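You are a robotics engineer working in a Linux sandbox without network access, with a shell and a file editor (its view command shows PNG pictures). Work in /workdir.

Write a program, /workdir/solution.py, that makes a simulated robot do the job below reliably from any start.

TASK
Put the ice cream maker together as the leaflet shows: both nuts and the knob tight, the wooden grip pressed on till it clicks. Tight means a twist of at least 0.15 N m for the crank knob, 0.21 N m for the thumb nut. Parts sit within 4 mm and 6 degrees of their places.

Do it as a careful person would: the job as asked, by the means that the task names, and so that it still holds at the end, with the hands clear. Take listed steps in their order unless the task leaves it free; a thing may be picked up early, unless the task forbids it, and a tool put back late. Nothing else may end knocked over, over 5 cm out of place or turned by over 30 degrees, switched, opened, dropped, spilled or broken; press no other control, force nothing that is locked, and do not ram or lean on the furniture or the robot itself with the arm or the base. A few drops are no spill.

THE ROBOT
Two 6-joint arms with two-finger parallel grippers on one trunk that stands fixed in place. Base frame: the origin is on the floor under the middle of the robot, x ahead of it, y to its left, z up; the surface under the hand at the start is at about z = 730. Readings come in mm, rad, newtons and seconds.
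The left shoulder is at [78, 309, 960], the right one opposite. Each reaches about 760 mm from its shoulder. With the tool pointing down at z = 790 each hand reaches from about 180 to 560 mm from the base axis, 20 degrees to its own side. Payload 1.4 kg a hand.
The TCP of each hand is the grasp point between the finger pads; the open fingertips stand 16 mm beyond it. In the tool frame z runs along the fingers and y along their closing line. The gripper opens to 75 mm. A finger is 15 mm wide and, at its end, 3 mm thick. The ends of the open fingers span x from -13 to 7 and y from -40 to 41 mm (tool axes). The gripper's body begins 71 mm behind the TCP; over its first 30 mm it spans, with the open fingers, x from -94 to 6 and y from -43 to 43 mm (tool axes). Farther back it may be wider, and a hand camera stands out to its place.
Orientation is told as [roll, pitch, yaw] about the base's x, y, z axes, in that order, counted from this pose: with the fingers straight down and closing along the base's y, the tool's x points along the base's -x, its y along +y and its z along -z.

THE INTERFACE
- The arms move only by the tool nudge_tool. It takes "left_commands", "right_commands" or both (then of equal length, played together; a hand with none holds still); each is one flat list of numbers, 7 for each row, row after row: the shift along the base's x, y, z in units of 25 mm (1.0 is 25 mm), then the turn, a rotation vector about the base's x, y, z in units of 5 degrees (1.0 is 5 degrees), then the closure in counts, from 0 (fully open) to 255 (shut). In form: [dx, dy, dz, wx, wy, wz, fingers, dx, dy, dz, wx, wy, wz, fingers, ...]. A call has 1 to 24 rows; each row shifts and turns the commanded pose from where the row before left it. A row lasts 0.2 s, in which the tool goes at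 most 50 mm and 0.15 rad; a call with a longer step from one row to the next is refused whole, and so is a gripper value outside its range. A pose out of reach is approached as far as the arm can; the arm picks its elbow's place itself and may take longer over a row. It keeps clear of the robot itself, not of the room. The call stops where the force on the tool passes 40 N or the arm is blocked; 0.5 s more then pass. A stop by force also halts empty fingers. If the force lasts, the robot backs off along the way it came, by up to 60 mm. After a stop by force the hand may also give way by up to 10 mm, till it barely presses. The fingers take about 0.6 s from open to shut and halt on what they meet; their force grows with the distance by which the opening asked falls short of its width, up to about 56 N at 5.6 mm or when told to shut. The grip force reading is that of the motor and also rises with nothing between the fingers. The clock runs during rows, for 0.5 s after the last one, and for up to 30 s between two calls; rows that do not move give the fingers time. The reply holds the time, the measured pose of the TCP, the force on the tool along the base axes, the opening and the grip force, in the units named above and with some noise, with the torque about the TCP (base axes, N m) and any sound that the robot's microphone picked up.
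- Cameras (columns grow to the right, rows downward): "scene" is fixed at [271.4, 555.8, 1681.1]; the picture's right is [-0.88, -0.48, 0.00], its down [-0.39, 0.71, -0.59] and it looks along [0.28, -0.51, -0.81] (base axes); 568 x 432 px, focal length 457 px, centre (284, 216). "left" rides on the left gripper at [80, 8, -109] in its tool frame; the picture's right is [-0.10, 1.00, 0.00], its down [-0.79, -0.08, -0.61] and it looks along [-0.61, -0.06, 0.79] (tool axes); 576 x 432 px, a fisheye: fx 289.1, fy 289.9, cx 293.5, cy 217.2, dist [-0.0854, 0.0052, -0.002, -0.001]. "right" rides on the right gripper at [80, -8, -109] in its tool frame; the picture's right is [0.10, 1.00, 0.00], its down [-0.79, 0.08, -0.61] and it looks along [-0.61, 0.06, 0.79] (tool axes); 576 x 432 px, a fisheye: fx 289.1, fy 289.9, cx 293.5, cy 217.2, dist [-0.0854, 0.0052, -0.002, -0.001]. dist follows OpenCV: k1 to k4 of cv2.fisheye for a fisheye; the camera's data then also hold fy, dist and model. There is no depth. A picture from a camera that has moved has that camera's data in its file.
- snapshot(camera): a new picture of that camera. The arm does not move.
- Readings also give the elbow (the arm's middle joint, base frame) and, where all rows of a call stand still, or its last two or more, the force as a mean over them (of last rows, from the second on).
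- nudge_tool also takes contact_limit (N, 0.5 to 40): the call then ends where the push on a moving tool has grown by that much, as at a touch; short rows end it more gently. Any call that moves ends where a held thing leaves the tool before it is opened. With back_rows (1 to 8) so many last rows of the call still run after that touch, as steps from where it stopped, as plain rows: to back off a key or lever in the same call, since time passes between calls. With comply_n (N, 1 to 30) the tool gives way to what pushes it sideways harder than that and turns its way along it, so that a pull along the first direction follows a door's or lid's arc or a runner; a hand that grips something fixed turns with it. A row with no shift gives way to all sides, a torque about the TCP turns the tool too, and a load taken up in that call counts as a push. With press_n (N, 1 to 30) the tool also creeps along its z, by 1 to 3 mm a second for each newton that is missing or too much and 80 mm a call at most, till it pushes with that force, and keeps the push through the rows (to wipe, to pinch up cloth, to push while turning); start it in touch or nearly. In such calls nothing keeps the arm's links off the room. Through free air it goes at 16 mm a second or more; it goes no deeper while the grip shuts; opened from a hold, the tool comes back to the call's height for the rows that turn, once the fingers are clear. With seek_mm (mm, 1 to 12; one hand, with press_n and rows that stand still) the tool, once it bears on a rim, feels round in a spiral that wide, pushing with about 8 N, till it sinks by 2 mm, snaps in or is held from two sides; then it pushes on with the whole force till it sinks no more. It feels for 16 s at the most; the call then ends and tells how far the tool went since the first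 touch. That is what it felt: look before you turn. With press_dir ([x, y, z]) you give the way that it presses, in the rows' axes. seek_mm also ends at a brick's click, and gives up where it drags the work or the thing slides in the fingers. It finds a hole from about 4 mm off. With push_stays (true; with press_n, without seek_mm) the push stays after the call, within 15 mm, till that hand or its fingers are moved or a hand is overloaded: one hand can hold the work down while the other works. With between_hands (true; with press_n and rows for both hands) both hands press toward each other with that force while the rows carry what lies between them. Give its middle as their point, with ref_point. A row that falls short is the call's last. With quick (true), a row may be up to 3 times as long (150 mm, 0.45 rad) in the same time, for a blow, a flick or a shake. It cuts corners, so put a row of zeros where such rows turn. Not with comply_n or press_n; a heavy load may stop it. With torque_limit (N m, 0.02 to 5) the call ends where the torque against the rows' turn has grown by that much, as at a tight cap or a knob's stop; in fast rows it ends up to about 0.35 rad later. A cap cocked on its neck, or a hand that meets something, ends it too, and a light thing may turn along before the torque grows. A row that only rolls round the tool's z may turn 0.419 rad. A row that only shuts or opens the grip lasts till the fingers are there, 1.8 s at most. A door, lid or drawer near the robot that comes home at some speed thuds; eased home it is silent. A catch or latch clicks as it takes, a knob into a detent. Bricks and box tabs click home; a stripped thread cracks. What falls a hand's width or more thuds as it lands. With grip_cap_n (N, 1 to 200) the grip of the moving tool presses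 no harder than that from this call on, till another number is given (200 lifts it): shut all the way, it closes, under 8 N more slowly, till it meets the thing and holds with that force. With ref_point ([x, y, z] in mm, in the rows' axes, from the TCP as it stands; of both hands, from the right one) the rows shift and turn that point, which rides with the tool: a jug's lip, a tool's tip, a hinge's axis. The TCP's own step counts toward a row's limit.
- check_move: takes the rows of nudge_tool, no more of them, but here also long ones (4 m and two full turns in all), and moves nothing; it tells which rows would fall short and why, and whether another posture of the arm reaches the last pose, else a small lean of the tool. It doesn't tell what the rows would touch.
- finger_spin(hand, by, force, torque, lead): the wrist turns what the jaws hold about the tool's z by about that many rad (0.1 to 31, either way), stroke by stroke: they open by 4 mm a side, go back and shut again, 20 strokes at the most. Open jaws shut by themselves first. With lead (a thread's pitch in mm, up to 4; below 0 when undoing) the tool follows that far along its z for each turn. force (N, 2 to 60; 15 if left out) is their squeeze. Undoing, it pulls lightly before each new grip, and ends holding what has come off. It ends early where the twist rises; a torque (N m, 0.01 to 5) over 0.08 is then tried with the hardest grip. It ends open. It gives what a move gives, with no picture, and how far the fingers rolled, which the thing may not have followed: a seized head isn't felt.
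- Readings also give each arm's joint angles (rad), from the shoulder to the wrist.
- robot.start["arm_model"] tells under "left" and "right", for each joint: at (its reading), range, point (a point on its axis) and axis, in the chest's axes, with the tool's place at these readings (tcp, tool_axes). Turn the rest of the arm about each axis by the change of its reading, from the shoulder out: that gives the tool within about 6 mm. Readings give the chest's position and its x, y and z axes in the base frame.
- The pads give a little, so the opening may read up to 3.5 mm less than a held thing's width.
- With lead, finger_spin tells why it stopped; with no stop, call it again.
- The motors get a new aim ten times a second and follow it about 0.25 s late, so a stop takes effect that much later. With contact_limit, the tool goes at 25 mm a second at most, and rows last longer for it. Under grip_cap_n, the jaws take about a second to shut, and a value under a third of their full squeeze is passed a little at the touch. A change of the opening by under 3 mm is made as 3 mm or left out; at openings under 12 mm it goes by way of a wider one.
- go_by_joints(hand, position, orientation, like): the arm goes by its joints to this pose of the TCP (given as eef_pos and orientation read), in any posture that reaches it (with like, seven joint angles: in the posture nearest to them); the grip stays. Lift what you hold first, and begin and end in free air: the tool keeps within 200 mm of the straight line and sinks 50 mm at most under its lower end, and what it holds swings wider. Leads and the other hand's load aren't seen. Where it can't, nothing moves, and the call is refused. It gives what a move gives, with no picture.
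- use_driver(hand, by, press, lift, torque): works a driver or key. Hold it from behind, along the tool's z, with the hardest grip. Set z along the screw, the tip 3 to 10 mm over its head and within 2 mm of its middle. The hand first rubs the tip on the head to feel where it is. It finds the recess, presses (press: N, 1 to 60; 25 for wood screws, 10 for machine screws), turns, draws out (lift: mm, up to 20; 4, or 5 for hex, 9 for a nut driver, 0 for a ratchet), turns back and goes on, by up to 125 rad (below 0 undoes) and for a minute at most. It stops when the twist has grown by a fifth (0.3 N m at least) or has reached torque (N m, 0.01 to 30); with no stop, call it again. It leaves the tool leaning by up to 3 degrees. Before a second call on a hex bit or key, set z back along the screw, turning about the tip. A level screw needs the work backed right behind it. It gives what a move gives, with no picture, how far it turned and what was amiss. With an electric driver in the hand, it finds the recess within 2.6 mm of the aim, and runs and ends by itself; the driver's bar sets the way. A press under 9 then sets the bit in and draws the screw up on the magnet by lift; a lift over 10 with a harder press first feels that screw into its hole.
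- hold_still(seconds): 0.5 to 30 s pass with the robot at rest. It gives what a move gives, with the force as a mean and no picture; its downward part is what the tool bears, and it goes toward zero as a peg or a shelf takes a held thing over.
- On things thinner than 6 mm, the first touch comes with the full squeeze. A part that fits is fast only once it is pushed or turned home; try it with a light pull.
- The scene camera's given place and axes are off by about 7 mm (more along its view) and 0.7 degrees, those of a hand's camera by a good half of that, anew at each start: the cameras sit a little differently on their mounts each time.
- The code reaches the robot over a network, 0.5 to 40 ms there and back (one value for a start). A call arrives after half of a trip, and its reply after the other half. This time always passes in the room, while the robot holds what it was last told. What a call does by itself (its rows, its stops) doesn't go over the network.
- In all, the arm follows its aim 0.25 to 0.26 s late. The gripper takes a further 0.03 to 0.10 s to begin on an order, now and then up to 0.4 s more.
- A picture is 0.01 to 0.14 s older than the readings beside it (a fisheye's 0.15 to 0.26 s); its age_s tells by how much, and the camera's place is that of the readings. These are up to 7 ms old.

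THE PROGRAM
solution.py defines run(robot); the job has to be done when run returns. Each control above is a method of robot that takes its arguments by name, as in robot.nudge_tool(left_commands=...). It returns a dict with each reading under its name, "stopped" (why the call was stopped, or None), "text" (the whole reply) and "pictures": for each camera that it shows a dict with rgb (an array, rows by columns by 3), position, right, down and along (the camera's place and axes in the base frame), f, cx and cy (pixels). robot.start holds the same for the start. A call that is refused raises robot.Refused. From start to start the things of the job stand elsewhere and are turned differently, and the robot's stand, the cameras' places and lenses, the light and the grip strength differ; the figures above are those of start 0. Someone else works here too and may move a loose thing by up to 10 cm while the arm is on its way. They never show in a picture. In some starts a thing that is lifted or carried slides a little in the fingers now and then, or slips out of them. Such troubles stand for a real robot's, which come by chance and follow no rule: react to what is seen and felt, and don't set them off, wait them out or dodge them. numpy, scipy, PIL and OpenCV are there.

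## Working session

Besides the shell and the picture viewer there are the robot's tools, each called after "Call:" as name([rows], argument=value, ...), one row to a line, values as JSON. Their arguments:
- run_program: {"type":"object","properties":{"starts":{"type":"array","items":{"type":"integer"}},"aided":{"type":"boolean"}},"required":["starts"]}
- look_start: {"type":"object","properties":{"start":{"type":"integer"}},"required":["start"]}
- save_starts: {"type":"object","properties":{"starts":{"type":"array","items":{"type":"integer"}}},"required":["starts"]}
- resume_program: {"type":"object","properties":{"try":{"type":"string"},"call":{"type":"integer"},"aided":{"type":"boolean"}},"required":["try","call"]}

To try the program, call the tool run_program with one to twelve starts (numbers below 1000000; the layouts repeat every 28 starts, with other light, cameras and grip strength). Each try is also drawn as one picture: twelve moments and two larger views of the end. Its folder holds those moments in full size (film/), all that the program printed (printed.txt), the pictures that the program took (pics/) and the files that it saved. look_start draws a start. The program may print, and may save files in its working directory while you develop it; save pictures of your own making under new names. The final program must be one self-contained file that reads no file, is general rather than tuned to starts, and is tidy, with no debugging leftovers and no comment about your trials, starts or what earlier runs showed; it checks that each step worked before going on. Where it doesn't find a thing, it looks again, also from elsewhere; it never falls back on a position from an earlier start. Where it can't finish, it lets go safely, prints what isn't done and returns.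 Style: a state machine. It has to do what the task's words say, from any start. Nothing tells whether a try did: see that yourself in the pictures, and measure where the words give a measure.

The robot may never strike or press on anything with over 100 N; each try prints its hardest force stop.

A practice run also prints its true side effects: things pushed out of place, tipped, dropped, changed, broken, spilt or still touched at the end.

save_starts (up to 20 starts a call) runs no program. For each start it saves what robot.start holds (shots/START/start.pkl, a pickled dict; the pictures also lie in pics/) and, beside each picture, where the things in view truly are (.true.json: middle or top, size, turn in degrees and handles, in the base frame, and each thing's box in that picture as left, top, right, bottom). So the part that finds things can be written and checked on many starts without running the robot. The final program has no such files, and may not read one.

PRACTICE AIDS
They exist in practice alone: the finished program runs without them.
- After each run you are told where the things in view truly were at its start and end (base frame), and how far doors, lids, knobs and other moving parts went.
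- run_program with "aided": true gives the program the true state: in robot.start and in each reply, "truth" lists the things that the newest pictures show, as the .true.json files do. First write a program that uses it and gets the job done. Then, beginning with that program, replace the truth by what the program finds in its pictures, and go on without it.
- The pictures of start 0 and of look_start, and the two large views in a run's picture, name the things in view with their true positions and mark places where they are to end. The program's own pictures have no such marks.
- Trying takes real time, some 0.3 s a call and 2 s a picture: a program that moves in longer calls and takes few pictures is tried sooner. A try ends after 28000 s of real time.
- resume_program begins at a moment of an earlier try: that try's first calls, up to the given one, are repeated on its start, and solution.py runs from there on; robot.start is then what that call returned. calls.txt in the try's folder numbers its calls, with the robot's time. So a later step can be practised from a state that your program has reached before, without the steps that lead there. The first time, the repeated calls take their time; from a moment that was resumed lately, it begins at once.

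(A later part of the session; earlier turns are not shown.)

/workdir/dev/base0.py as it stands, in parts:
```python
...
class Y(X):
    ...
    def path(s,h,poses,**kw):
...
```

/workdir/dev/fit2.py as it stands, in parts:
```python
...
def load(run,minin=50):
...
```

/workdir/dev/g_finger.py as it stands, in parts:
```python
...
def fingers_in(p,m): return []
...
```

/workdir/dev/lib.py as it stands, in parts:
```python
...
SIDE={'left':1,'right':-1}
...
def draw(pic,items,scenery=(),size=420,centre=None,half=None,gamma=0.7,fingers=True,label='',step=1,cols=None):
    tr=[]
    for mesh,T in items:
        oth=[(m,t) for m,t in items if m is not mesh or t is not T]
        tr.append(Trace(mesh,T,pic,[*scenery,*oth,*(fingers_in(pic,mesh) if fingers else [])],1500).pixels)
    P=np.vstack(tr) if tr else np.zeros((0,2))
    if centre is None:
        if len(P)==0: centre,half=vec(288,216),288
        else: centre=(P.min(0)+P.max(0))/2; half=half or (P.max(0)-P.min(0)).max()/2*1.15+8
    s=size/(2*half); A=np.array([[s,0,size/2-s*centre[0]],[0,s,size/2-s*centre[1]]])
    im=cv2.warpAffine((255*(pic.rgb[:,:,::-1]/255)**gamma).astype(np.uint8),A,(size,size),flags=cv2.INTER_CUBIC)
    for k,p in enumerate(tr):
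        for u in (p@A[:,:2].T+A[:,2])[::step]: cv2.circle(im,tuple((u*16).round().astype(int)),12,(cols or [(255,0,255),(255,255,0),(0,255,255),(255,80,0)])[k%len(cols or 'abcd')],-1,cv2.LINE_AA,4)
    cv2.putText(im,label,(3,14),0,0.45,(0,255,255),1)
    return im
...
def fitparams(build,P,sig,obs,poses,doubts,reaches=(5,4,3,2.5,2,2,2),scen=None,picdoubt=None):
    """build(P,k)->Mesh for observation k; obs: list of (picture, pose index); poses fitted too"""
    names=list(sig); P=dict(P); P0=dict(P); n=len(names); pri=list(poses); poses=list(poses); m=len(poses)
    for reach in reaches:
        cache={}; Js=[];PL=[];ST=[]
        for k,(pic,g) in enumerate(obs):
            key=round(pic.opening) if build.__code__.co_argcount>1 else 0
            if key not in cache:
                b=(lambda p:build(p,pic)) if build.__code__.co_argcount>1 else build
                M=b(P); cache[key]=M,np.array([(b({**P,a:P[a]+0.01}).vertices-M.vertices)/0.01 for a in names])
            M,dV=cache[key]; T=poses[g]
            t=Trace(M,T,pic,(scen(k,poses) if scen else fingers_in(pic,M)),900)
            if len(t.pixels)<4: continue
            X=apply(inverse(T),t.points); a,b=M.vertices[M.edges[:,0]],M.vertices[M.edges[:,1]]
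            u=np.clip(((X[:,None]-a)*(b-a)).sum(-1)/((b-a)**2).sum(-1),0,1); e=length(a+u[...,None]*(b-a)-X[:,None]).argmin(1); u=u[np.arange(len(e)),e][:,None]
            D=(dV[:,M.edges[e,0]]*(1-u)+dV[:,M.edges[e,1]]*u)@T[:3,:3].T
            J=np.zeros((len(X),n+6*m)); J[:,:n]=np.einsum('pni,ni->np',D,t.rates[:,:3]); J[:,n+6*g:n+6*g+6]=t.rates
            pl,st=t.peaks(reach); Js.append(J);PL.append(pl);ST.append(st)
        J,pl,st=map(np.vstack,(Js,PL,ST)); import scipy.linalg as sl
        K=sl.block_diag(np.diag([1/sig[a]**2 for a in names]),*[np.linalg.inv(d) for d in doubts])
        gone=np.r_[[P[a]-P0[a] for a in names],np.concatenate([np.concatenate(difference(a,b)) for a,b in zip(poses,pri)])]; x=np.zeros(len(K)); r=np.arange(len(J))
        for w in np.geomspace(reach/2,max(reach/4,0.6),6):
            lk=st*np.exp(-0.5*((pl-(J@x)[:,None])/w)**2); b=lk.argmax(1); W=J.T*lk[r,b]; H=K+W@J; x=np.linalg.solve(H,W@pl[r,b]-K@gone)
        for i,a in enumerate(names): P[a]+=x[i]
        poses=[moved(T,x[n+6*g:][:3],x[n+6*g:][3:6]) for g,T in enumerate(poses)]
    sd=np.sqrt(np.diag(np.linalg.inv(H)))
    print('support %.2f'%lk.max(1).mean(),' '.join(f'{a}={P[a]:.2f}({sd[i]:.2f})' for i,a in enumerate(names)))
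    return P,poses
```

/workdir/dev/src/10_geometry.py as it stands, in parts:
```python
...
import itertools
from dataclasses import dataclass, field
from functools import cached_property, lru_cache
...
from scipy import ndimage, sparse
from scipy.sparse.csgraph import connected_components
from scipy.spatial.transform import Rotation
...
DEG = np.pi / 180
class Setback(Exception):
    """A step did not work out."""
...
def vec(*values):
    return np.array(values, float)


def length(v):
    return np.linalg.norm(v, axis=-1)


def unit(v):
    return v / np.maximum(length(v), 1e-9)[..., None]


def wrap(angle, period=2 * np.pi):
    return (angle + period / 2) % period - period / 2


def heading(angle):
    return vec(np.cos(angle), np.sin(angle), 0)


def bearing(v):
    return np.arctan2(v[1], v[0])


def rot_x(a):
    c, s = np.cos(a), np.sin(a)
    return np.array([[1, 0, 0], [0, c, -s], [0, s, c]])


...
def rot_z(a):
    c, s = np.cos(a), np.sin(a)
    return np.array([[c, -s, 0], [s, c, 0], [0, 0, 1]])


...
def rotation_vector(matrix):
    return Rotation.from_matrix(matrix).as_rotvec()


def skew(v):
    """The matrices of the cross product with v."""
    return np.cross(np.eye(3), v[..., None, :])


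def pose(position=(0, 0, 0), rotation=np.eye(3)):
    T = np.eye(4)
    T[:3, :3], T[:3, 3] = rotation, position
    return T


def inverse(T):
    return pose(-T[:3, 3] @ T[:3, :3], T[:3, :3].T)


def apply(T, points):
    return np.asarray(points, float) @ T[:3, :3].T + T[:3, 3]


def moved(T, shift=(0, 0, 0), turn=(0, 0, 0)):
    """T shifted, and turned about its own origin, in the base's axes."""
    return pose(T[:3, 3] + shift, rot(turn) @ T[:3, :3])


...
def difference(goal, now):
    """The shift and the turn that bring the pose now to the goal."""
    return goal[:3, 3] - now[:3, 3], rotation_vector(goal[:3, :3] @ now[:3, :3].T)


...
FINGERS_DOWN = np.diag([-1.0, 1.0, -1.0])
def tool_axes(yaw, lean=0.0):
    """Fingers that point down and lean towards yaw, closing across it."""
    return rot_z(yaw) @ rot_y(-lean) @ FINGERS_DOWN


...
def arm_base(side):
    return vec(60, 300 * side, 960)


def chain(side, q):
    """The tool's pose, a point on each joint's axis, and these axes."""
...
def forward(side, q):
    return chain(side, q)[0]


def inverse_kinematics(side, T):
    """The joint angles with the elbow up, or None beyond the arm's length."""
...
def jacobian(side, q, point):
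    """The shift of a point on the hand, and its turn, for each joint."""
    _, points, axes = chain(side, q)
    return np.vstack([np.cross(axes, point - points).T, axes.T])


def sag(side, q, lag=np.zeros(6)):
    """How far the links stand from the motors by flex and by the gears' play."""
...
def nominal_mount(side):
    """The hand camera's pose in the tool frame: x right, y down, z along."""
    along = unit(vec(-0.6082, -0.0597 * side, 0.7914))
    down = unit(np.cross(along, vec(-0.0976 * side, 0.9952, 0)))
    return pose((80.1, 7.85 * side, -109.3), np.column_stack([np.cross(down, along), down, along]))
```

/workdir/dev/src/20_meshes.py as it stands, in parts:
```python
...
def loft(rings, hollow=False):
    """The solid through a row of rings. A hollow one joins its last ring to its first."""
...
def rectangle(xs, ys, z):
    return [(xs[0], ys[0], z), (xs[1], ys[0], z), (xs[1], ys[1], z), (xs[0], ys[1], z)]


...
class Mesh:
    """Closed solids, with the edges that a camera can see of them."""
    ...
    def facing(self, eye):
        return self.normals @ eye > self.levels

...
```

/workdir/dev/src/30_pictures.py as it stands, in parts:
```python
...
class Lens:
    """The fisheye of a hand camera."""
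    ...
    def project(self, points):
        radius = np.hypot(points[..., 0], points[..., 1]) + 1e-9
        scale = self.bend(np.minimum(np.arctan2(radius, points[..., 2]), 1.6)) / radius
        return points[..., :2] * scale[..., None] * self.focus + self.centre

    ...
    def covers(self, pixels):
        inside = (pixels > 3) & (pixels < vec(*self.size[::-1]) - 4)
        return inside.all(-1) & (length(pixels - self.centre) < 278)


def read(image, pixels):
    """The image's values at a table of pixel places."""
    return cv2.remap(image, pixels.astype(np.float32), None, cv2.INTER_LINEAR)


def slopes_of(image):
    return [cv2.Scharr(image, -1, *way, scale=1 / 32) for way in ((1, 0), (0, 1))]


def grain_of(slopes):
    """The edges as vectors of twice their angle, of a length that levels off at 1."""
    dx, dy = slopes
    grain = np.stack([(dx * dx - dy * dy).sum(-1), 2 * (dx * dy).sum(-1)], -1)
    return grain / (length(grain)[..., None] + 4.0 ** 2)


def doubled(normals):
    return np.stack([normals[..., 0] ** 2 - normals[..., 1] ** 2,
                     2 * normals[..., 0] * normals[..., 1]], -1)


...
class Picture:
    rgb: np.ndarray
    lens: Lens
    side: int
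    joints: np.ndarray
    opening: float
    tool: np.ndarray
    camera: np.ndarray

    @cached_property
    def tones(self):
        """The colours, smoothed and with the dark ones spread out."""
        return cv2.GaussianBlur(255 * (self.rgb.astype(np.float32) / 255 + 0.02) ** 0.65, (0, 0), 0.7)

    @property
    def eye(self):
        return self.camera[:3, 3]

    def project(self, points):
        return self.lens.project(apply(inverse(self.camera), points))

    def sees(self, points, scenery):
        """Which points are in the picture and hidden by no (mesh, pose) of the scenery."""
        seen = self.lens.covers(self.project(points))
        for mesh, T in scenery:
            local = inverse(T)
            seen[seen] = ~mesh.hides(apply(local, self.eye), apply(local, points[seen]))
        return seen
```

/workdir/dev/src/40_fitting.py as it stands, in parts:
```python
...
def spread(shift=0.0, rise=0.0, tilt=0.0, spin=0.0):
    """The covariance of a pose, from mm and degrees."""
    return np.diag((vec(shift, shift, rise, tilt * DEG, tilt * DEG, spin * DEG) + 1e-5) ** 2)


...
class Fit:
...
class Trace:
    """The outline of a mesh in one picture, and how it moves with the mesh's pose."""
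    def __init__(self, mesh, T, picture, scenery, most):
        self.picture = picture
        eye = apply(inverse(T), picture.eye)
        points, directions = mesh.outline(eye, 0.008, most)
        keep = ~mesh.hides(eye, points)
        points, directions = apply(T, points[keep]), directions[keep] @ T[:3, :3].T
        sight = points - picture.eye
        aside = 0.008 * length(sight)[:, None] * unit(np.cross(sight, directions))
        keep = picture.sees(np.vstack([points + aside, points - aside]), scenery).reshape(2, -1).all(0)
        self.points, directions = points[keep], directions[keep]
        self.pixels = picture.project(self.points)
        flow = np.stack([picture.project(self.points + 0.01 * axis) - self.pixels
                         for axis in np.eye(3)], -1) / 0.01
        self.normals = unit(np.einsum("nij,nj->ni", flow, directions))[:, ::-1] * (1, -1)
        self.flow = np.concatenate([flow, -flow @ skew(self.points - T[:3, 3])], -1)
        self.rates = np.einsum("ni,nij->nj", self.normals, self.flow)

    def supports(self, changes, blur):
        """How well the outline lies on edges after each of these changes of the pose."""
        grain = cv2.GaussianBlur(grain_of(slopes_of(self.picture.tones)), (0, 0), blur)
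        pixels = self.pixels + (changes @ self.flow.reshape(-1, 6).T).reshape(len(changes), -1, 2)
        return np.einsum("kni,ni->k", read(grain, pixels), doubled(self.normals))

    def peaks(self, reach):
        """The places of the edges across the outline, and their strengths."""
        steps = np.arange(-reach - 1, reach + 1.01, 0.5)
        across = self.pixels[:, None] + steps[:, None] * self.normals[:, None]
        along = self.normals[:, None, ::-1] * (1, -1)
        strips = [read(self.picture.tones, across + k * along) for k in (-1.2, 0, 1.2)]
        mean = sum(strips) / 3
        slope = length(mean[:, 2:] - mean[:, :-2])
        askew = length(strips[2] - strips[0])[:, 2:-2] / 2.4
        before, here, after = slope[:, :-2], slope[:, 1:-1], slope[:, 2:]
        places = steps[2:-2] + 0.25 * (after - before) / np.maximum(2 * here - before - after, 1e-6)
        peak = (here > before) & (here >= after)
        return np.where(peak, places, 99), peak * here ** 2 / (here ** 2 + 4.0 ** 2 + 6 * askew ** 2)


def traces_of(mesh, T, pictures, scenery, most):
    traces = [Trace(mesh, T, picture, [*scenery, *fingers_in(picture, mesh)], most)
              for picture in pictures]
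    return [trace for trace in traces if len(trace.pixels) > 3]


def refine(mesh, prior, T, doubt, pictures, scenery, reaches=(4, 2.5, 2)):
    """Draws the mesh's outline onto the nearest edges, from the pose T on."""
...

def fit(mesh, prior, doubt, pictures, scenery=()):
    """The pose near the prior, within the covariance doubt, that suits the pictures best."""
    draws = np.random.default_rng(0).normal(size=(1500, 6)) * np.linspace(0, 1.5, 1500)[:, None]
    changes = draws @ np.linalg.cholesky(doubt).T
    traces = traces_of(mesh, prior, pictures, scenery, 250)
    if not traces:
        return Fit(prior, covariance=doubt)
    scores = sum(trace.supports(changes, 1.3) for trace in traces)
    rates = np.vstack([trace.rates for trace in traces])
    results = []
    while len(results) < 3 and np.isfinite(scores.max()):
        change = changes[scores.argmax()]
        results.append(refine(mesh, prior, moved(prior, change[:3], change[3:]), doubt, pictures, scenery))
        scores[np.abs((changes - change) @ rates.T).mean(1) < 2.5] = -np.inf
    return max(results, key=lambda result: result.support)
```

```bash
cd /workdir/dev/src; python3 - <<'E'
s=open('40_fitting.py').read()
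i=s.index("    def supports(self"); j=s.index("    def peaks")
s=s[:i]+'''    def supports(self, changes, blur):
        """How well the outline lies on edges after each of these changes of the pose."""
        grain = cv2.GaussianBlur(self.picture.grain, (0, 0), blur)
        pixels = self.pixels + (changes @ self.flow.reshape(-1, 6).T).reshape(len(changes), -1, 2)
        return np.einsum("kni,ni->k", read(grain, pixels), doubled(self.normals))

'''+s[j:]
i=s.index("def fit(mesh")
s=s[:i]+'''def fit(mesh, prior, doubt, pictures, scenery=()):
    """The pose near the prior, within the covariance doubt, that suits the pictures best."""
    traces = traces_of(mesh, prior, pictures, scenery, 250)
    if not traces:
        return Fit(prior, covariance=doubt)
    draws = np.random.default_rng(0).normal(size=(1000, 6)) @ np.linalg.cholesky(doubt).T
    changes = draws * np.linspace(0, 1.6, 1000)[:, None]
    for blur, share in ((2.2, 0.3), (1.5, 0.12)):
        best = np.argsort(-sum(trace.supports(changes, blur) for trace in traces))[:20]
        changes = np.vstack([changes[best], changes[best].repeat(25, 0) + share * draws[:500]])
    scores = sum(trace.supports(changes, 1.0) for trace in traces)
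    rates = np.vstack([trace.rates for trace in traces])
    results = []
    while len(results) < 3 and np.isfinite(scores.max()):
        change = changes[scores.argmax()]
        start = moved(prior, change[:3], change[3:])
        results.append(refine(mesh, prior, start, doubt, pictures, scenery))
        scores[np.abs((changes - change) @ rates.T).mean(1) < 2] = -np.inf
    return max(results, key=lambda result: result.support)
'''
s=s.replace('''def traces_of(mesh, T, pictures, scenery, most):
    traces = [Trace(mesh, T, picture, [*scenery, *fingers_in(picture, mesh)], most)
              for picture in pictures]''','''def traces_of(mesh, T, pictures, scenery, most):
    traces = [Trace(mesh, T, picture, [*scenery, *picture.hand(but=mesh)], most)
              for picture in pictures]''')
open('40_fitting.py','w').write(s)
s=open('30_pictures.py').read()
s=s.replace('''def slopes_of(image):
    return [cv2.Scharr(image, -1, *way, scale=1 / 32) for way in ((1, 0), (0, 1))]


def grain_of(slopes):
    """The edges as vectors of twice their angle, of a length that levels off at 1."""
    dx, dy = slopes
    grain = np.stack([(dx * dx - dy * dy).sum(-1), 2 * (dx * dy).sum(-1)], -1)
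    return grain / (length(grain)[..., None] + 4.0 ** 2)
''','''def grain_of(image):
    """The edges as vectors of twice their angle, of a length that levels off at 1."""
    dx, dy = (cv2.Scharr(image, -1, *way, scale=1 / 32) for way in ((1, 0), (0, 1)))
    channels = np.ones(3, np.float32)
    a, b = (dx * dx - dy * dy) @ channels, 2 * (dx * dy) @ channels
    return np.stack([a, b], -1) / (np.hypot(a, b) + 4.0 ** 2)[..., None]
''')
s=s.replace('''    @property
    def eye(self):''','''    @cached_property
    def grain(self):
        return grain_of(self.tones)

    @property
    def eye(self):''')
s=s.replace('''    def sees(self''','''    def hand(self, but=None):
        """The meshes of the hand that bears the camera, with their pose."""
        return [(mesh, self.tool) for mesh in (fingers(round(self.opening)), PALM) if mesh is not but]

    def mask(self, scenery, margin):
        """The pixels that show neither the hand nor the scenery."""
        mask = np.zeros(self.lens.size, np.uint8)
        cv2.circle(mask, np.intp(self.lens.centre), 280, 1, -1)
        shares = np.linspace(0, 1, 4, endpoint=False)[:, None]
        for mesh, T in [*scenery, *self.hand()]:
            corners = mesh.corners[mesh.facing(apply(inverse(T), self.eye)) & mesh.real][:, :, None]
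            rims = corners + shares * (np.roll(corners, 1, 1) - corners)
            rims = self.project(apply(T, rims.reshape(len(corners), -1, 3)))
            for rim in rims[self.lens.covers(rims).any(1)]:
                cv2.fillPoly(mask, [np.int32(rim.round())], 0)
        return cv2.erode(mask, np.ones((2 * margin + 1,) * 2), borderValue=0)

    def sees(self''')
open('30_pictures.py','w').write(s)
E
cat > 25_shapes.py <<'E'


# ------------------------------------------------------------------ shapes

FINGER_SECTIONS = [(15.7, -5.8, 0, 2.85), (-10.7, -29.5, 0.9, 7.45),
                   (-49.2, -62, 3.25, 23.4), (-66, -90, 4, 23.5)]
PALM = Mesh(box((-94, 7), (-62, 62), (-80, -58)), box((-72, -14), (-30, 30), (-150, -80)))


@lru_cache(None)
def fingers(opening):
    return Mesh(*[loft([rectangle((back, 6), side * (opening / 2 + vec(inner, outer)), z)
                        for z, back, inner, outer in FINGER_SECTIONS]) for side in (1, -1)])
E
cat > 50_calibration.py <<'E'


# ------------------------------------------------------------- calibration

def see_fingers(pictures):
    """Where the fingers stand from where the camera's nominal mount would show them."""
    camera = nominal_mount(pictures[0].side)
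    still = replace(pictures[0], rgb=np.median([picture.rgb for picture in pictures], 0),
                    tool=pose(), camera=camera)
    root = np.block([[camera[:3, :3] * (2.5, 2.5, 4.5), skew(camera[:3, 3]) * 0.3 * DEG],
                     [np.zeros((3, 3)), np.eye(3) * 0.3 * DEG]])
    return fit(fingers(round(still.opening)), pose(), root @ root.T, [still])


def features_of(picture):
    grey = cv2.cvtColor(np.clip(picture.tones, 0, 255), cv2.COLOR_RGB2GRAY).astype(np.uint8)
    detector = cv2.SIFT_create(1200, contrastThreshold=0.02, enable_precise_upscale=True)
    spots, looks = detector.detectAndCompute(grey, picture.mask([], 12))
    return picture.lens.rays(np.array([spot.pt for spot in spots])), np.sqrt(looks / looks.sum(1)[:, None])


def matches(a, b, features_a, features_b):
    """The pairs of features that show the same spot in two pictures."""
    (rays_a, looks_a), (rays_b, looks_b) = features_a, features_b
    unlike = 1.0001 - looks_a @ looks_b.T
    i, j = np.arange(len(rays_a)), unlike.argmin(1)
    first, second = np.partition(unlike, 1, 1)[:, :2].T
    plane = np.cross(rays_a @ a.camera[:3, :3].T, rays_b[j] @ b.camera[:3, :3].T)
    good = (unlike.argmin(0)[j] == i) & (first < 0.6 * second)
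    good &= abs(plane @ unit(a.eye - b.eye)) < 0.2
    i, j = i[good], j[good]
    if len(i) >= 15:
        agree = cv2.findEssentialMat(rays_a[i, :2] / rays_a[i, 2:], rays_b[j, :2] / rays_b[j, 2:],
                                     np.eye(3), cv2.USAC_ACCURATE, 0.999, 0.005)[1]
        if agree is not None and agree.sum() >= 15:
            return np.column_stack([i, j])[agree.ravel() > 0]
    return np.zeros((0, 2), int)


def sightings_in(pictures):
    """For spots of the room seen three times or more: picture, spot and ray of each sighting."""
    features = [features_of(picture) for picture in pictures]
    starts = np.cumsum([0] + [len(rays) for rays, _ in features])
    pairs = np.vstack([matches(pictures[i], pictures[j], features[i], features[j]) + starts[[i, j]]
                       for i, j in itertools.combinations(range(len(pictures)), 2)])
    links = sparse.coo_matrix((np.ones(len(pairs)), pairs.T), shape=(starts[-1],) * 2)
    spot = connected_components(links, directed=False)[1]
    view = np.repeat(np.arange(len(pictures)), np.diff(starts))
    both = spot * len(pictures) + view
    keep = np.bincount(both)[both] == 1
    keep &= np.bincount(spot, keep)[spot] >= 3
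    rays = np.vstack([rays for rays, _ in features])
    return view[keep], np.unique(spot[keep], return_inverse=True)[1], rays[keep]


def block_rows(blocks, columns):
    """A sparse matrix with one block in each row of blocks."""
    return sparse.bsr_matrix((blocks, columns, np.arange(len(blocks) + 1))).tocsr()


def calibrate(pictures):
    """Each arm's joint offsets and camera mount, by bundle adjustment of its pictures.

    The unknowns are, for each arm, six joint offsets and six corrections to what
    the fingers tell of the mount, then six small joint errors for each picture.
    The pictures get their corrected poses.
    """
    hands = {side: see_fingers([p for p in pictures if p.side == side]) for side in (1, -1)}
    stiffness = block_diag(*[block for hand in hands.values() for block in (
        np.eye(6) / (3 * DEG) ** 2, np.linalg.inv(hand.covariance + spread(0.2, 0.3, 0.03, 0.03)))],
        np.eye(6 * len(pictures)) / (0.1 * DEG) ** 2)
    x = np.zeros((4 + len(pictures), 6))

    def mount(side):
        return inverse(moved(hands[side].pose, x[2 - side, :3], x[2 - side, 3:])) @ nominal_mount(side)

    def place_cameras():
        rates = np.zeros((len(pictures), 6, *x.shape))
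        for k, p in enumerate(pictures):
            q = p.joints + x[1 - p.side] + x[4 + k]
            p.tool = forward(p.side, q)
            p.camera = p.tool @ mount(p.side)
            axes = p.tool[:3, :3]
            rates[k, :, 1 - p.side] = rates[k, :, 4 + k] = jacobian(p.side, q, p.eye)
            rates[k, :, 2 - p.side] = np.block([[-axes, skew(p.eye - p.tool[:3, 3]) @ axes],
                                                [np.zeros((3, 3)), -axes]])
        cameras = np.array([p.camera for p in pictures])[view]
        return cameras[:, :3, 3], np.einsum("nij,nj->ni", cameras[:, :3, :3], rays), rates.reshape(-1, x.size)

    def per_spot(values):
        sums = np.zeros((spot.max() + 1, *values.shape[1:]))
        np.add.at(sums, spot, values)
        return sums

    view, spot, rays = sightings_in(pictures)
    eyes, seen, rates = place_cameras()
    across = np.eye(3) * 1.002 - seen[:, :, None] * seen[:, None]
    spots = np.linalg.solve(per_spot(across), per_spot(across @ (eyes + 1000 * seen)[..., None]))[..., 0]
    for tolerance in np.r_[np.geomspace(0.08, 0.0015, 22), [0.0015] * 8]:
        distance = length(spots[spot] - eyes)[:, None, None]
        expected = unit(spots[spot] - eyes)
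        misses = length(expected - seen)
        weights = (tolerance ** 2 + misses ** 2)[:, None, None] ** -0.5
        by_spot = weights * (np.eye(3) - expected[:, :, None] * expected[:, None]) / distance
        own = per_spot(by_spot.transpose(0, 2, 1) @ by_spot + np.eye(3) / (0.5 * distance) ** 2)
        own = block_rows(np.linalg.inv(own), np.arange(len(own)))
        by_view = block_rows(np.concatenate([-by_spot, weights * skew(seen)], 2), view)
        by_view.resize(by_view.shape[0], len(rates))
        by_spot, errors = block_rows(by_spot, spot), (weights[:, 0] * (expected - seen)).ravel()
        shared, pull = by_view.T @ by_spot, by_spot.T @ errors
        reduced = (by_view.T @ by_view - shared @ own @ shared.T).toarray()
        step = -np.linalg.solve(stiffness + rates.T @ reduced @ rates, stiffness @ x.ravel()
                                + rates.T @ (by_view.T @ errors - shared @ (own @ pull)))
        spots -= (own @ (pull + shared.T @ (rates @ step))).reshape(-1, 3)
        x += step.reshape(x.shape)
        eyes, seen, rates = place_cameras()
    if np.median(np.bincount(view, misses < 0.004)) < 50:
        raise Setback("the cameras' pictures do not agree")
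    return {side: (x[1 - side], mount(side)) for side in hands}
E
sed -i 's/^from dataclasses import dataclass, field/from dataclasses import dataclass, field, replace/; s/^from scipy.sparse.csgraph/from scipy.linalg import block_diag\nfrom scipy.sparse.csgraph/' 10_geometry.py
cd ..; sed -i 's/fingers_in(pic,mesh)/pic.hand(mesh)/; s/fingers_in(pic,M)/pic.hand()/' lib.py
cat >> lib.py <<'E'
def old_dataset(run,cache=True):
    f=f'/workdir/runs/{run}/cal.pkl'
    L=[l for l in pickle.load(open(f'/workdir/runs/{run}/log.pkl','rb')) if l['hand']!='scene' and l['tag']!='hand']
    P=[]; truth={}
    for l in L:
        h=l['hand']; s=SIDE[h]; R=l['read']
        q=inverse_kinematics(s,pose(R[h+'_eef_pos'],Rotation.from_euler('xyz',R[h+'_orientation']).as_matrix()@FINGERS_DOWN))
        q=(q+np.delete(R[h+'_joint angles'],2))/2
        qc=inverse_kinematics(s,pose(*l['cmd'][h])) if 'cmd' in l else None
        q=q+sag(s,q,(q-qc) if qc is not None else np.zeros(6)); T=forward(s,q)
        P.append(Picture(l['pic']['rgb'],Lens(l['pic']),s,q,R[h+'_gripper_width'],T,T@nominal_mount(s))); P[-1].tag=l['tag']
        for t in l['truth'] or []: truth.setdefault((t['name'],tuple(np.round(np.array(t['centre'])/30))),t)
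    if cache and os.path.exists(f): res,C=pickle.load(open(f,'rb'))
    else:
        res=calibrate(P); C=[(p.tool,p.camera) for p in P]; pickle.dump((res,C),open(f,'wb'))
    for p,(a,b) in zip(P,C): p.tool,p.camera=a,b
    return P,list(truth.values()),res
E
cat > t.py <<'E'
from lib import *
for run in ['007_start1','007_start5','007_start10','007_start25','006_start4']:
    t=time.time(); P,truth,res=old_dataset(run,False)
    print(run,len(P),'%.0fs'%(time.time()-t))
    for s in (1,-1):
        h=see_fingers([p for p in P if p.side==s]); M=inverse(res[s][1]@inverse(nominal_mount(s)))
        print('  ',res[s][0]/DEG,'%.2f'%h.support,h.pose[:3,3],M[:3,3],rotation_vector(h.pose[:3,:3])/DEG,rotation_vector(M[:3,:3])/DEG, np.std([inverse_kinematics(s,p.tool)-p.joints for p in P if p.side==s],0)/DEG)
E
grep -n "err=" fit2.py | head -2; python3 t.py
```

```text
15:        out.append(dict(i=i,h=h,q=q,err=q-ik(h,*l['cmd'][h]),g=grav(h,q),C=S['C'][i],R=S['R'][i],M=Rot.from_matrix(T.T@camR(l['pic'])),n=S['ninl'][i]))
007_start1 41 4s
   [ 1.27  0.57  0.57 -2.59 -0.08  2.76] 0.79 [-4.18  1.57 -1.78] [-4.26  1.56 -1.14] [-0.01  0.05 -0.  ] [-0.09  0.28 -0.03] [0.05 0.04 0.03 0.04 0.05 0.05]
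   [-0.42  1.3  -0.33  1.18  2.66 -5.43] 0.68 [ 0.89 -2.78 -0.33] [ 0.9  -2.89 -0.06] [0.14 0.21 0.13] [0.03 0.44 0.09] [0.08 0.07 0.04 0.03 0.04 0.04]Traceback (most recent call last):
  File "/workdir/dev/t.py", line 3, in <module>
    t=time.time(); P,truth,res=old_dataset(run,False)
                               ~~~~~~~~~~~^^^^^^^^^^^
  File "/workdir/dev/lib.py", line 71, in old_dataset
    res=calibrate(P); C=[(p.tool,p.camera) for p in P]; pickle.dump((res,C),open(f,'wb'))
  File "/workdir/dev/src/50_calibration.py", line 118, in calibrate
    raise Setback("the cameras' pictures do not agree")
lib.Setback: the cameras' pictures do not agree
```

```bash
cd /workdir/dev; cat > t.py <<'E'
from lib import *
import lib
src=open('src/50_calibration.py').read().replace("    if np.median(np.bincount(view","    print(np.bincount(view),np.bincount(view,misses<0.004).astype(int),np.median(misses)*289)\n    if 0 and np.median(np.bincount(view")
exec(src,lib.__dict__)
for run in ['007_start5','007_start10','007_start25','006_start4']:
    t=time.time(); P,truth,res=old_dataset(run,False)
    print(run,len(P),'%.0fs'%(time.time()-t))
    for s in (1,-1):
        h=see_fingers([p for p in P if p.side==s]); M=inverse(res[s][1]@inverse(nominal_mount(s)))
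        print('  ',res[s][0]/DEG,'%.2f'%h.support,h.pose[:3,3],M[:3,3],rotation_vector(h.pose[:3,:3])/DEG,rotation_vector(M[:3,:3])/DEG, np.std([inverse_kinematics(s,p.tool)-p.joints for p in P if p.side==s],0)/DEG)
E
python3 t.py
```

```text
[ 44  18  32  31  16  66  42  41  45  66   0   6   7   0  31   0  15 118 116 136   0   0   0  58  52   0 119   0   0  62  13  91  22  75   3  15  43  70  78  24  79] [ 39  13  29  27  16  58  36  38  42  57   0   5   6   0  29   0  14 110 105 123   0   0   0  52  50   0 106   0   0  54  10  86  21  68   3  12  43  60  70  22  75] 0.20244926168711114
007_start5 41 4s
   [-2.13  0.73  0.38  4.18  3.33 -0.98] 0.60 [ 5.86  0.3  -5.84] [ 5.68  0.33 -5.98] [0.   0.17 0.06] [-0.11  0.22 -0.05] [0.05 0.03 0.04 0.04 0.06 0.04]
   [ 2.82 -0.24  0.31 -3.12 -0.33  0.03] 0.61 [2.72 2.61 1.86] [2.57 2.39 2.47] [ 0.52  0.19 -0.25] [ 0.32  0.16 -0.47] [0.05 0.04 0.03 0.03 0.07 0.05]
[151 158  27  69  89 107 171 149  84  27 111  23 107   0  75  35  18  88 100  67  22  14   1  75  26  57  72 103   0 106   0 105   0  56  51  43  14   3   0 125  15] [135 141  23  58  80  99 161 136  79  23 105  23  94   0  60  29  14  85  86  62  18  12   0  57  23  46  61  91   0 101   0  92   0  44  42  32  13   1   0 117  13] 0.23112231449912912
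007_start10 41 4s
   [ 0.72  0.33  0.66 -0.59 -1.51  1.1 ] 0.58 [2.43 2.11 1.65] [2.49 1.98 2.02] [-0.6   0.19  0.09] [-0.54  0.42  0.14] [0.04 0.02 0.02 0.03 0.05 0.04]
   [-1.87  0.45  0.95  2.12 -1.58  1.3 ] 0.80 [-2.31 -3.08  4.86] [-2.06 -3.02  4.86] [-0.07  0.15  0.03] [-0.07  0.27  0.02] [0.14 0.04 0.04 0.02 0.06 0.03]
[ 96 231 193 163  56 110 132 105  79 203  35  68  10  70 145 216 213  77 155 189 121  76  16 113  95  59  40  68  80 125  46  13  10  12  13  43 126 209 199 123 121] [ 87 214 179 153  51  95 121  96  70 184  23  53   7  59 130 199 187  62 137 176 105  70  13  96  84  50  34  55  73 113  37  11   9  10  13  41 113 191 182 114 114] 0.22518613325027995
007_start25 41 4s
   [ 1.13  0.45 -0.28 -3.87 -3.82 -8.24] 0.54 [ 2.53 -0.35 -4.92] [ 2.15 -0.28 -3.97] [-0.    0.05 -0.02] [ 0.23 -0.02  0.27] [0.07 0.04 0.05 0.05 0.05 0.08]
   [-1.51  0.3  -0.03  0.85  2.1  -0.87] 0.74 [-2.4  -4.08  1.69] [-2.32 -4.28  2.08] [ 0.46 -0.04  0.03] [ 0.33  0.1  -0.03] [0.11 0.08 0.06 0.03 0.1  0.05]
[137 216  38  73 299 151 261  85 176 250 126  74  74  76  89 256 215 311 203 217 299 191 113 230 146 284 169 250 117 186 216 115  15 137 291 290 121 178 309 121 190 115   0 149 253  67 263 194  85 165 107  33  36  33
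  41 147  96  73 144 186  39  11  70 198 199 346 119 150  85  86 285 115] [113 165  30  58 257 116 218  52 134 212  99  57  61  62  57 228 171 273 165 172 251 152  82 193 119 261 139 199  87 145 165 100   9  97 247 264  95 147 274 103 150  86   0 124 202  58 222 160  79 140  90  25  31  32
  28 117  78  58 120 134  32   6  53 151 153 294  92 124  64  68 242  85] 0.3043713031186818
006_start4 72 9s
   [0.44 0.66 0.24 1.16 1.61 0.42] 0.67 [-1.9  -0.98  4.26] [-1.81 -1.32  5.57] [-0.   -0.14  0.07] [-0.01 -0.03  0.12] [0.08 0.04 0.04 0.04 0.11 0.06]
   [0.16 0.56 0.49 0.85 0.14 0.17] 0.58 [ 6.55 -2.28 -4.16] [ 6.81 -2.51 -3.34] [0.56 0.27 0.05] [0.52 0.42 0.05] [0.07 0.04 0.04 0.05 0.1  0.08]
```

```bash
cd /workdir/dev; cat > design.py <<'E'
from lib import *
rng=np.random.default_rng(1)
shot=pickle.load(open('../shots/0/start.pkl','rb'))['pictures']['left']; lens=Lens(shot)
HP=np.array([[0,40,16],[0,-40,16],[-94,62,-60],[-94,-62,-60],[6,62,-60],[6,-62,-60],[100,0,-95],[100,0,-125]])
mask=Picture(shot['rgb'],lens,1,None,75,np.eye(4),nominal_mount(1)).mask([],6)
gx,gy=np.meshgrid(np.arange(180,821,40),np.arange(-660,661,40)); G=np.c_[gx.ravel(),gy.ravel(),np.full(gx.size,740)].astype(float)
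r=np.minimum(length(G[:,:2]-(60,300)),length(G[:,:2]-(60,-300))); ok=(r<760)&(r>150); GW=ok*np.where(r<620,1,0.5)
def cand(az,r,z,lean,sw,roll):
    p=arm_base(1)*(1,1,0)+r*heading(az)+UP*z; T=pose(p,tool_axes(az,lean)@rot_x(sw)@rot_z(roll)); q=inverse_kinematics(1,T)
    if q is None or (q<JOINT_LOW+0.12).any() or (q>JOINT_HIGH-0.12).any() or q[2]<0.6 or q[2]>2.6: return
    H=apply(T,HP)
    if H[:,2].min()<1020 or H[:,1].min()<20 or (H[:,0].min()<130): return
    if chain(1,q)[1][:,0].min()<-60: return
    return q
C=[]
while len(C)<2500:
    q=cand(*(rng.uniform([-50,180,1035,5,-30,-85],[50,480,1130,50,30,85])*[DEG,1,1,DEG,DEG,DEG]))
    if q is None: continue
    q=np.round(q/DEG)*DEG
    T=forward(1,q); cam=T@nominal_mount(1); pic=Picture(None,lens,1,q,75,T,cam)
    uv=pic.project(G); vis=lens.covers(uv); u=np.clip(uv.round().astype(int),0,(575,431)); vis&=mask[u[:,1],u[:,0]]>0
    d=length(G-pic.eye); cov=(vis*(400/d)**2*((pic.eye[2]-740)/d)).reshape(gx.shape); cov=np.minimum(cov,0.6)
    J=jacobian(1,q,pic.eye); N=J@J.T*(0.1*DEG)**2+np.diag([0.3**2]*3+[(0.02*DEG)**2]*3)
    A=np.zeros((6,13)); A[:,:6]=J; A[:3,6:9]=np.eye(3); A[:3,9:12]=-skew(pic.eye-(400,0,900)); A[3:,9:12]=np.eye(3); A[:3,12]=pic.eye-(400,0,900)
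    C.append((q,(cov+cov[::-1]).ravel(),A.T@np.linalg.inv(N)@A))
S=np.diag([-1,1,-1,1,1,1.]) 
W=[jacobian(1,q,forward(1,q)[:3,3]) for q in [inverse_kinematics(1,pose(p,tool_axes(bearing(vec(*p)-arm_base(1)),l))) for p,l in [((400,100,950),0),((450,0,980),.6),((350,400,740),0),((550,300,740),.4)]]]
def cost(ix):
    H=sum(C[i][2] for i in ix)+np.diag([1/(3*DEG)**2]*6+[1e-2]*3+[1/(0.1*DEG)**2]*3+[1e2]); P=np.linalg.inv(H)[:6,:6]
    e=np.mean([np.trace(w[:3]@P@w[:3].T)+100**2*np.trace(w[3:]@P@w[3:].T) for w in W])
    cov=sum(C[i][1] for i in ix); c=(GW/(cov+0.15)).sum()/GW.sum()
    return 0.25*np.log(e)+np.log(c),np.sqrt(e),c
N=10; ix=list(rng.choice(len(C),N))
for it in range(3):
    for k in range(N): ix[k]=min(range(len(C)),key=lambda j:cost(ix[:k]+[j]+ix[k+1:])[0]+(j in ix[:k]+ix[k+1:]))
    print(cost(ix))
park=inverse_kinematics(1,pose(arm_base(1)*(1,1,0)+230*heading(40*DEG)+UP*1050,tool_axes(40*DEG,25*DEG))); print('park',park/DEG)
Q=[C[i][0] for i in ix]
def dist(a,b):
    A,B=forward(1,a),forward(1,b); s,w=difference(A,B); return max(length(s)/45,length(w)/0.14)
D=np.array([[dist(a,b) for b in Q+[park]] for a in Q+[park]])
best=min((rng.permutation(N) for _ in range(200000)),key=lambda p:D[p[:-1],p[1:]].sum()+D[N,p[0]]+D[N,p[-1]])
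print(D[best[:-1],best[1:]].sum())
for k in best: print(tuple(int(v) for v in np.round(Q[k]/DEG)),forward(1,Q[k])[:3,3].round(),(forward(1,Q[k])@nominal_mount(1))[:3,2])
print(sum(C[i][1] for i in ix).reshape(gx.shape)[16::2].round(1))
E
time python3 design.py
```

```text
(np.float64(-1.1737545240040608), np.float64(1.263444469878074), np.float64(0.27508493547683743))
(np.float64(-1.1868657753843947), np.float64(1.2649389520637875), np.float64(0.2713413365297464))
(np.float64(-1.1868657753843947), np.float64(1.2649389520637875), np.float64(0.2713413365297464))
park [-40.   -20.24 105.82  69.42  90.     0.  ]
42.6443620970382
(-1, -10, 98, 80, 88, 6) [ 284.  294. 1045.] [ 0.76 -0.01 -0.65]
(-24, 22, 55, 77, 99, -75) [ 430.  539. 1105.] [ 0.62 -0.24 -0.74]
(4, 8, 89, 69, 126, -61) [ 400.  405. 1066.] [ 0.47 -0.02 -0.88]
(29, 28, 43, 81, 100, -11) [ 453.  125. 1101.] [ 0.77 -0.47 -0.44]
(12, -5, 95, 74, 85, 4) [ 316.  228. 1041.] [ 0.77 -0.25 -0.59]
(34, -8, 97, 74, 85, 35) [ 255.  121. 1048.] [ 0.75 -0.23 -0.62]
(16, -11, 99, 81, 78, 29) [ 255.  186. 1052.] [ 0.7  -0.13 -0.7 ]
(-40, -34, 104, 74, 63, 36) [ 259.  338. 1128.] [ 0.76  0.53 -0.37]
(-30, 18, 74, 77, 58, 57) [ 433.  378. 1066.] [ 0.48  0.26 -0.83]
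(-30, 12, 75, 78, 74, 28) [ 386.  412. 1061.] [ 0.65  0.38 -0.65]
[[3.8 5.6 5.6 6.1 6.6 5.6 5.  4.4 4.  3.3 2.7 2.4 2.8 2.3 2.1 1.8 1.8]
 [2.8 5.5 5.4 5.6 5.4 5.8 5.  4.4 4.  3.6 2.9 3.  2.5 2.4 2.2 2.  1.8]
 [2.6 3.9 5.6 5.6 5.5 5.2 4.8 4.2 4.4 3.7 3.4 3.1 2.9 2.4 2.1 2.  1.8]
 [2.5 4.3 4.7 5.5 4.9 4.8 4.7 4.4 4.3 3.8 4.  3.3 2.9 2.8 2.4 2.  1.6]
 [3.3 4.2 5.  5.7 5.8 5.1 5.5 4.7 4.6 4.2 3.8 2.7 3.4 2.9 2.4 1.9 1.4]
 [3.3 4.7 5.5 6.1 6.1 6.  5.2 4.9 4.8 4.  3.6 3.6 3.2 3.  2.6 1.6 1.4]
 [3.7 4.5 4.7 5.7 5.6 5.5 4.6 4.5 4.8 3.8 3.5 3.1 2.8 2.4 2.3 1.5 1.1]
 [2.9 4.  4.3 4.2 4.1 4.3 4.1 3.9 4.3 3.9 3.6 2.8 2.5 2.2 2.  1.7 1.4]
 [1.9 3.1 3.1 3.2 3.1 3.  3.3 3.3 2.7 2.5 3.1 2.8 2.4 2.  1.8 1.5 1.1]]
real	0m7.251s
user	0m7.413s
sys	0m0.040s
```

```bash
cd /workdir/dev; sed -i 's/return 0.25\*np.log(e)/return 0.7*np.log(e)/' design.py; python3 design.py | head -16
cat > src/60_arms.py <<'E'


# -------------------------------------------------------------------- arms

ROW_SHIFT, ROW_TURN = 45.0, 0.14


class Arm:
    """One arm. Its poses are true ones; aim and motors are the motors' angles."""

    def __init__(self, rig, name, side):
        self.rig, self.name, self.side = rig, name, side
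        self.offsets, self.mount = np.zeros(6), nominal_mount(side)
        self.closure = 0
        self.aim = self.motors

    def reading(self, key):
        return np.array(self.rig.readings[f"{self.name}_{key}"], float)

    @property
    def motors(self):
        """The joint readings, made finer with the reading of the tool's pose."""
        q = np.delete(self.reading("joint angles"), 2)
        axes = Rotation.from_euler("xyz", self.reading("orientation")).as_matrix() @ FINGERS_DOWN
        T = pose(self.reading("eef_pos"), axes)
        weights = vec(5, 5, 5, 1000, 1000, 1000)
        J = weights[:, None] * jacobian(self.side, q, T[:3, 3])
        miss = weights * np.concatenate(difference(T, forward(self.side, q)))
        return q + np.linalg.solve(J.T @ J + 1e6 * np.eye(6), J.T @ miss)

    @property
    def joints(self):
        q = self.motors
        return q + self.offsets + sag(self.side, q + self.offsets, q - self.aim)

    @property
    def tool(self):
        return forward(self.side, self.joints)

    @property
    def opening(self):
        return float(self.reading("gripper_width"))

    def motors_for(self, q):
        return q - self.offsets - sag(self.side, q)

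    def rows(self, aims):
        poses = [forward(self.side, q) for q in (self.aim, *aims)]
        steps = [difference(b, a) for a, b in zip(poses, poses[1:])]
        return [float(v) for shift, turn in steps for v in (*shift / 25, *turn / (5 * DEG), self.closure)]

    def send(self, aims, **options):
        """Takes the motors through these angles, one in each row. Returns why it stopped."""
        for start in range(0, len(aims), 24):
            batch = aims[start:start + 24]
            stopped = self.rig.call("nudge_tool", **{f"{self.name}_commands": self.rows(batch)}, **options)
            self.aim = self.motors if stopped or "press_n" in options else batch[-1]
            if stopped:
                return stopped
        return None

    def paced(self, aims, speed=1.0):
        """Rows along a line through these angles that start and end gently."""
        aims = np.array([self.aim, *aims])
        aims = np.vstack([aims[:1], *[np.linspace(a, b, 9)[1:] for a, b in zip(aims, aims[1:])]])
        poses = [forward(self.side, q) for q in aims]
        steps = [difference(b, a) for a, b in zip(poses, poses[1:])]
        spans = np.cumsum([0] + [max(length(s) / ROW_SHIFT, length(t) / ROW_TURN, 1e-6) for s, t in steps])
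        count = int(spans[-1] / speed) + 3
        paces = np.minimum(np.minimum(np.arange(1, count + 1), np.arange(count, 0, -1)), 2.5)
        at = np.cumsum(paces) / paces.sum() * spans[-1]
        return list(np.column_stack([np.interp(at, spans, column) for column in aims.T]))

    def swing(self, q, speed=1.0):
        """Goes by the joints to these true angles."""
        return self.send(self.paced([self.motors_for(q)], speed))

    def look(self):
        self.rig.call("hold_still", seconds=0.5)
        shot = self.rig.robot.snapshot(camera=self.name)["pictures"][self.name]
        return Picture(shot["rgb"], Lens(shot), self.side, self.joints, self.opening,
                       self.tool, self.tool @ self.mount)


class Rig:
    """The robot with its newest readings."""

    def __init__(self, robot):
        self.robot, self.readings = robot, robot.start
        self.arms = [Arm(self, "left", 1), Arm(self, "right", -1)]

    def call(self, control, **arguments):
        self.readings = getattr(self.robot, control)(**arguments)
        return self.readings["stopped"]
E
```

```text
(np.float64(-1.0406584196603965), np.float64(1.1545125069435054), np.float64(0.28886151983984476))
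(np.float64(-1.0469935837739235), np.float64(1.1348749994634166), np.float64(0.2940148211304739))
(np.float64(-1.0469935837739235), np.float64(1.1348749994634166), np.float64(0.2940148211304739))
park [-40.   -20.24 105.82  69.42  90.     0.  ]
45.320146743791824
(29, 28, 43, 81, 100, -11) [ 453.  125. 1101.] [ 0.77 -0.47 -0.44]
(49, -33, 102, 79, 115, -38) [ 241.  236. 1126.] [ 0.52 -0.67 -0.52]
(49, -12, 113, 49, 136, -41) [ 344.  186. 1068.] [ 0.72 -0.43 -0.54]
(4, 8, 89, 69, 126, -61) [ 400.  405. 1066.] [ 0.47 -0.02 -0.88]
(-24, 22, 55, 77, 99, -75) [ 430.  539. 1105.] [ 0.62 -0.24 -0.74]
(20, 7, 82, 80, 93, 23) [ 341.  189. 1042.] [ 0.75 -0.04 -0.66]
(16, -11, 99, 81, 78, 29) [ 255.  186. 1052.] [ 0.7  -0.13 -0.7 ]
(-43, -40, 111, 74, 68, 56) [ 246.  342. 1109.] [ 0.52  0.68 -0.52]
(-38, 15, 77, 74, 60, 50) [ 410.  431. 1064.] [ 0.52  0.37 -0.77]
(-30, 12, 75, 78, 74, 28) [ 386.  412. 1061.] [ 0.65  0.38 -0.65]
[[3.5 4.2 5.4 5.9 6.4 5.  4.6 3.7 3.4 2.7 2.8 2.4 2.3 2.1 1.8 1.6 1.6]
```

```bash
cd /workdir; df -h . | tail -1; ls runs/008_start2/pics | head -5; head -5 runs/008_start2/calls.txt; du -sh runs; python3 - <<'E'
import pickle,cv2,glob,numpy as np
L=pickle.load(open('runs/008_start2/log.pkl','rb')); f=sorted(glob.glob('runs/008_start2/pics/*.png')); print(f[:6])
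for g in f[:5]:
    a=cv2.imread(g)[:,:,::-1]; print(a.shape==L[0]['pic']['rgb'].shape and (a==L[0]['pic']['rgb']).all())
E
cat > dev/wrap.py <<'E'


# ======== dev wrapper ========
import pickle as _pickle, time as _time, traceback as _tb
np.set_printoptions(precision=2, suppress=True, linewidth=200)
class Recorder:
    def __init__(s, robot):
        s._r = robot; s.start = robot.start; s.Refused = robot.Refused; s.n = 0; s.log = []; s.truth = None; s.pics = 0; s.wall = 0
    def __getattr__(s, name):
        def call(**kw):
            s.n += 1; t0 = _time.time()
            r = getattr(s._r, name)(**kw); s.wall += _time.time() - t0
            e = {k: v for k, v in r.items() if k != 'pictures'}
            if name == 'snapshot':
                s.pics += 1; s.truth = r.get('truth')
                e['shot'] = {k: v for k, v in r['pictures'][kw['camera']].items() if k != 'rgb'}
            s.log.append((s.n, name, kw, e))
            return r
        return call
PICS = []; NOTES = []
_look = Arm.look
def _logged_look(self, *a, **k):
    p = _look(self, *a, **k); R = self.rig.robot
    p.n = R.n; PICS.append(dict(n=R.n, k=R.pics, side=p.side, joints=p.joints, opening=p.opening, tool=p.tool, camera=p.camera, truth=R.truth, shot=R.log[-1][3]['shot']))
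    return p
Arm.look = _logged_look
def dev_run(robot, main):
    R = Recorder(robot); t0 = _time.time()
    try: main(R)
    except Exception: print(_tb.format_exc()[-1500:])
    _pickle.dump(dict(log=R.log, pics=PICS, notes=NOTES), open('rec.pkl', 'wb'))
    print('calls', R.n, 'pics', R.pics, 'wall %.0f (robot %.0f)' % (_time.time() - t0, R.wall), 'sim', [e[3]['time'] for e in R.log if 'time' in e[3]][-1:])
E
cat > dev/x_survey.py <<'E'
PARK = vec(-40, -20, 106, 69, 90, 0) * DEG
SURVEY = DEG * np.array([(-30, 12, 75, 78, 74, 28), (-38, 15, 77, 74, 60, 50), (-43, -40, 111, 74, 68, 56), (16, -11, 99, 81, 78, 29), (20, 7, 82, 80, 93, 23),
 (29, 28, 43, 81, 100, -11), (49, -33, 102, 79, 115, -38), (49, -12, 113, 49, 136, -41), (4, 8, 89, 69, 126, -61), (-24, 22, 55, 77, 99, -75)])
def main(robot):
    rig = Rig(robot); P = []
    for a in rig.arms: a.swing(PARK)
    for a in rig.arms:
        for q in SURVEY:
            s = a.swing(q); P.append(a.look())
            e = (a.motors - a.aim) / DEG
            if s or abs(e).max() > 2.2: print(a.name, q / DEG, s, e)
        a.swing(PARK)
def run(robot): dev_run(robot, main)
E
cat > dev/b.sh <<'E'
#!/bin/bash
cd /workdir; cat dev/src/*.py dev/wrap.py "$@" > solution.py; python3 -m py_compile solution.py && wc -l solution.py
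E
chmod +x dev/b.sh; dev/b.sh dev/x_survey.py
```

```text
/dev/vda        252G  2.0G   80G   3% /
000_left.json
000_left.png
000_right.json
000_right.png
000_scene.json
1 2.4 s nudge_tool
2 4.7 s nudge_tool
3 5.4 s nudge_tool
4 6.4 s hold_still
5 6.4 s snapshot
399M	runs
['runs/008_start2/pics/000_left.png', 'runs/008_start2/pics/000_right.png', 'runs/008_start2/pics/000_scene.png', 'runs/008_start2/pics/006_right.png', 'runs/008_start2/pics/009_right.png', 'runs/008_start2/pics/012_right.png']
False
False
False
True
False
779 solution.py
```

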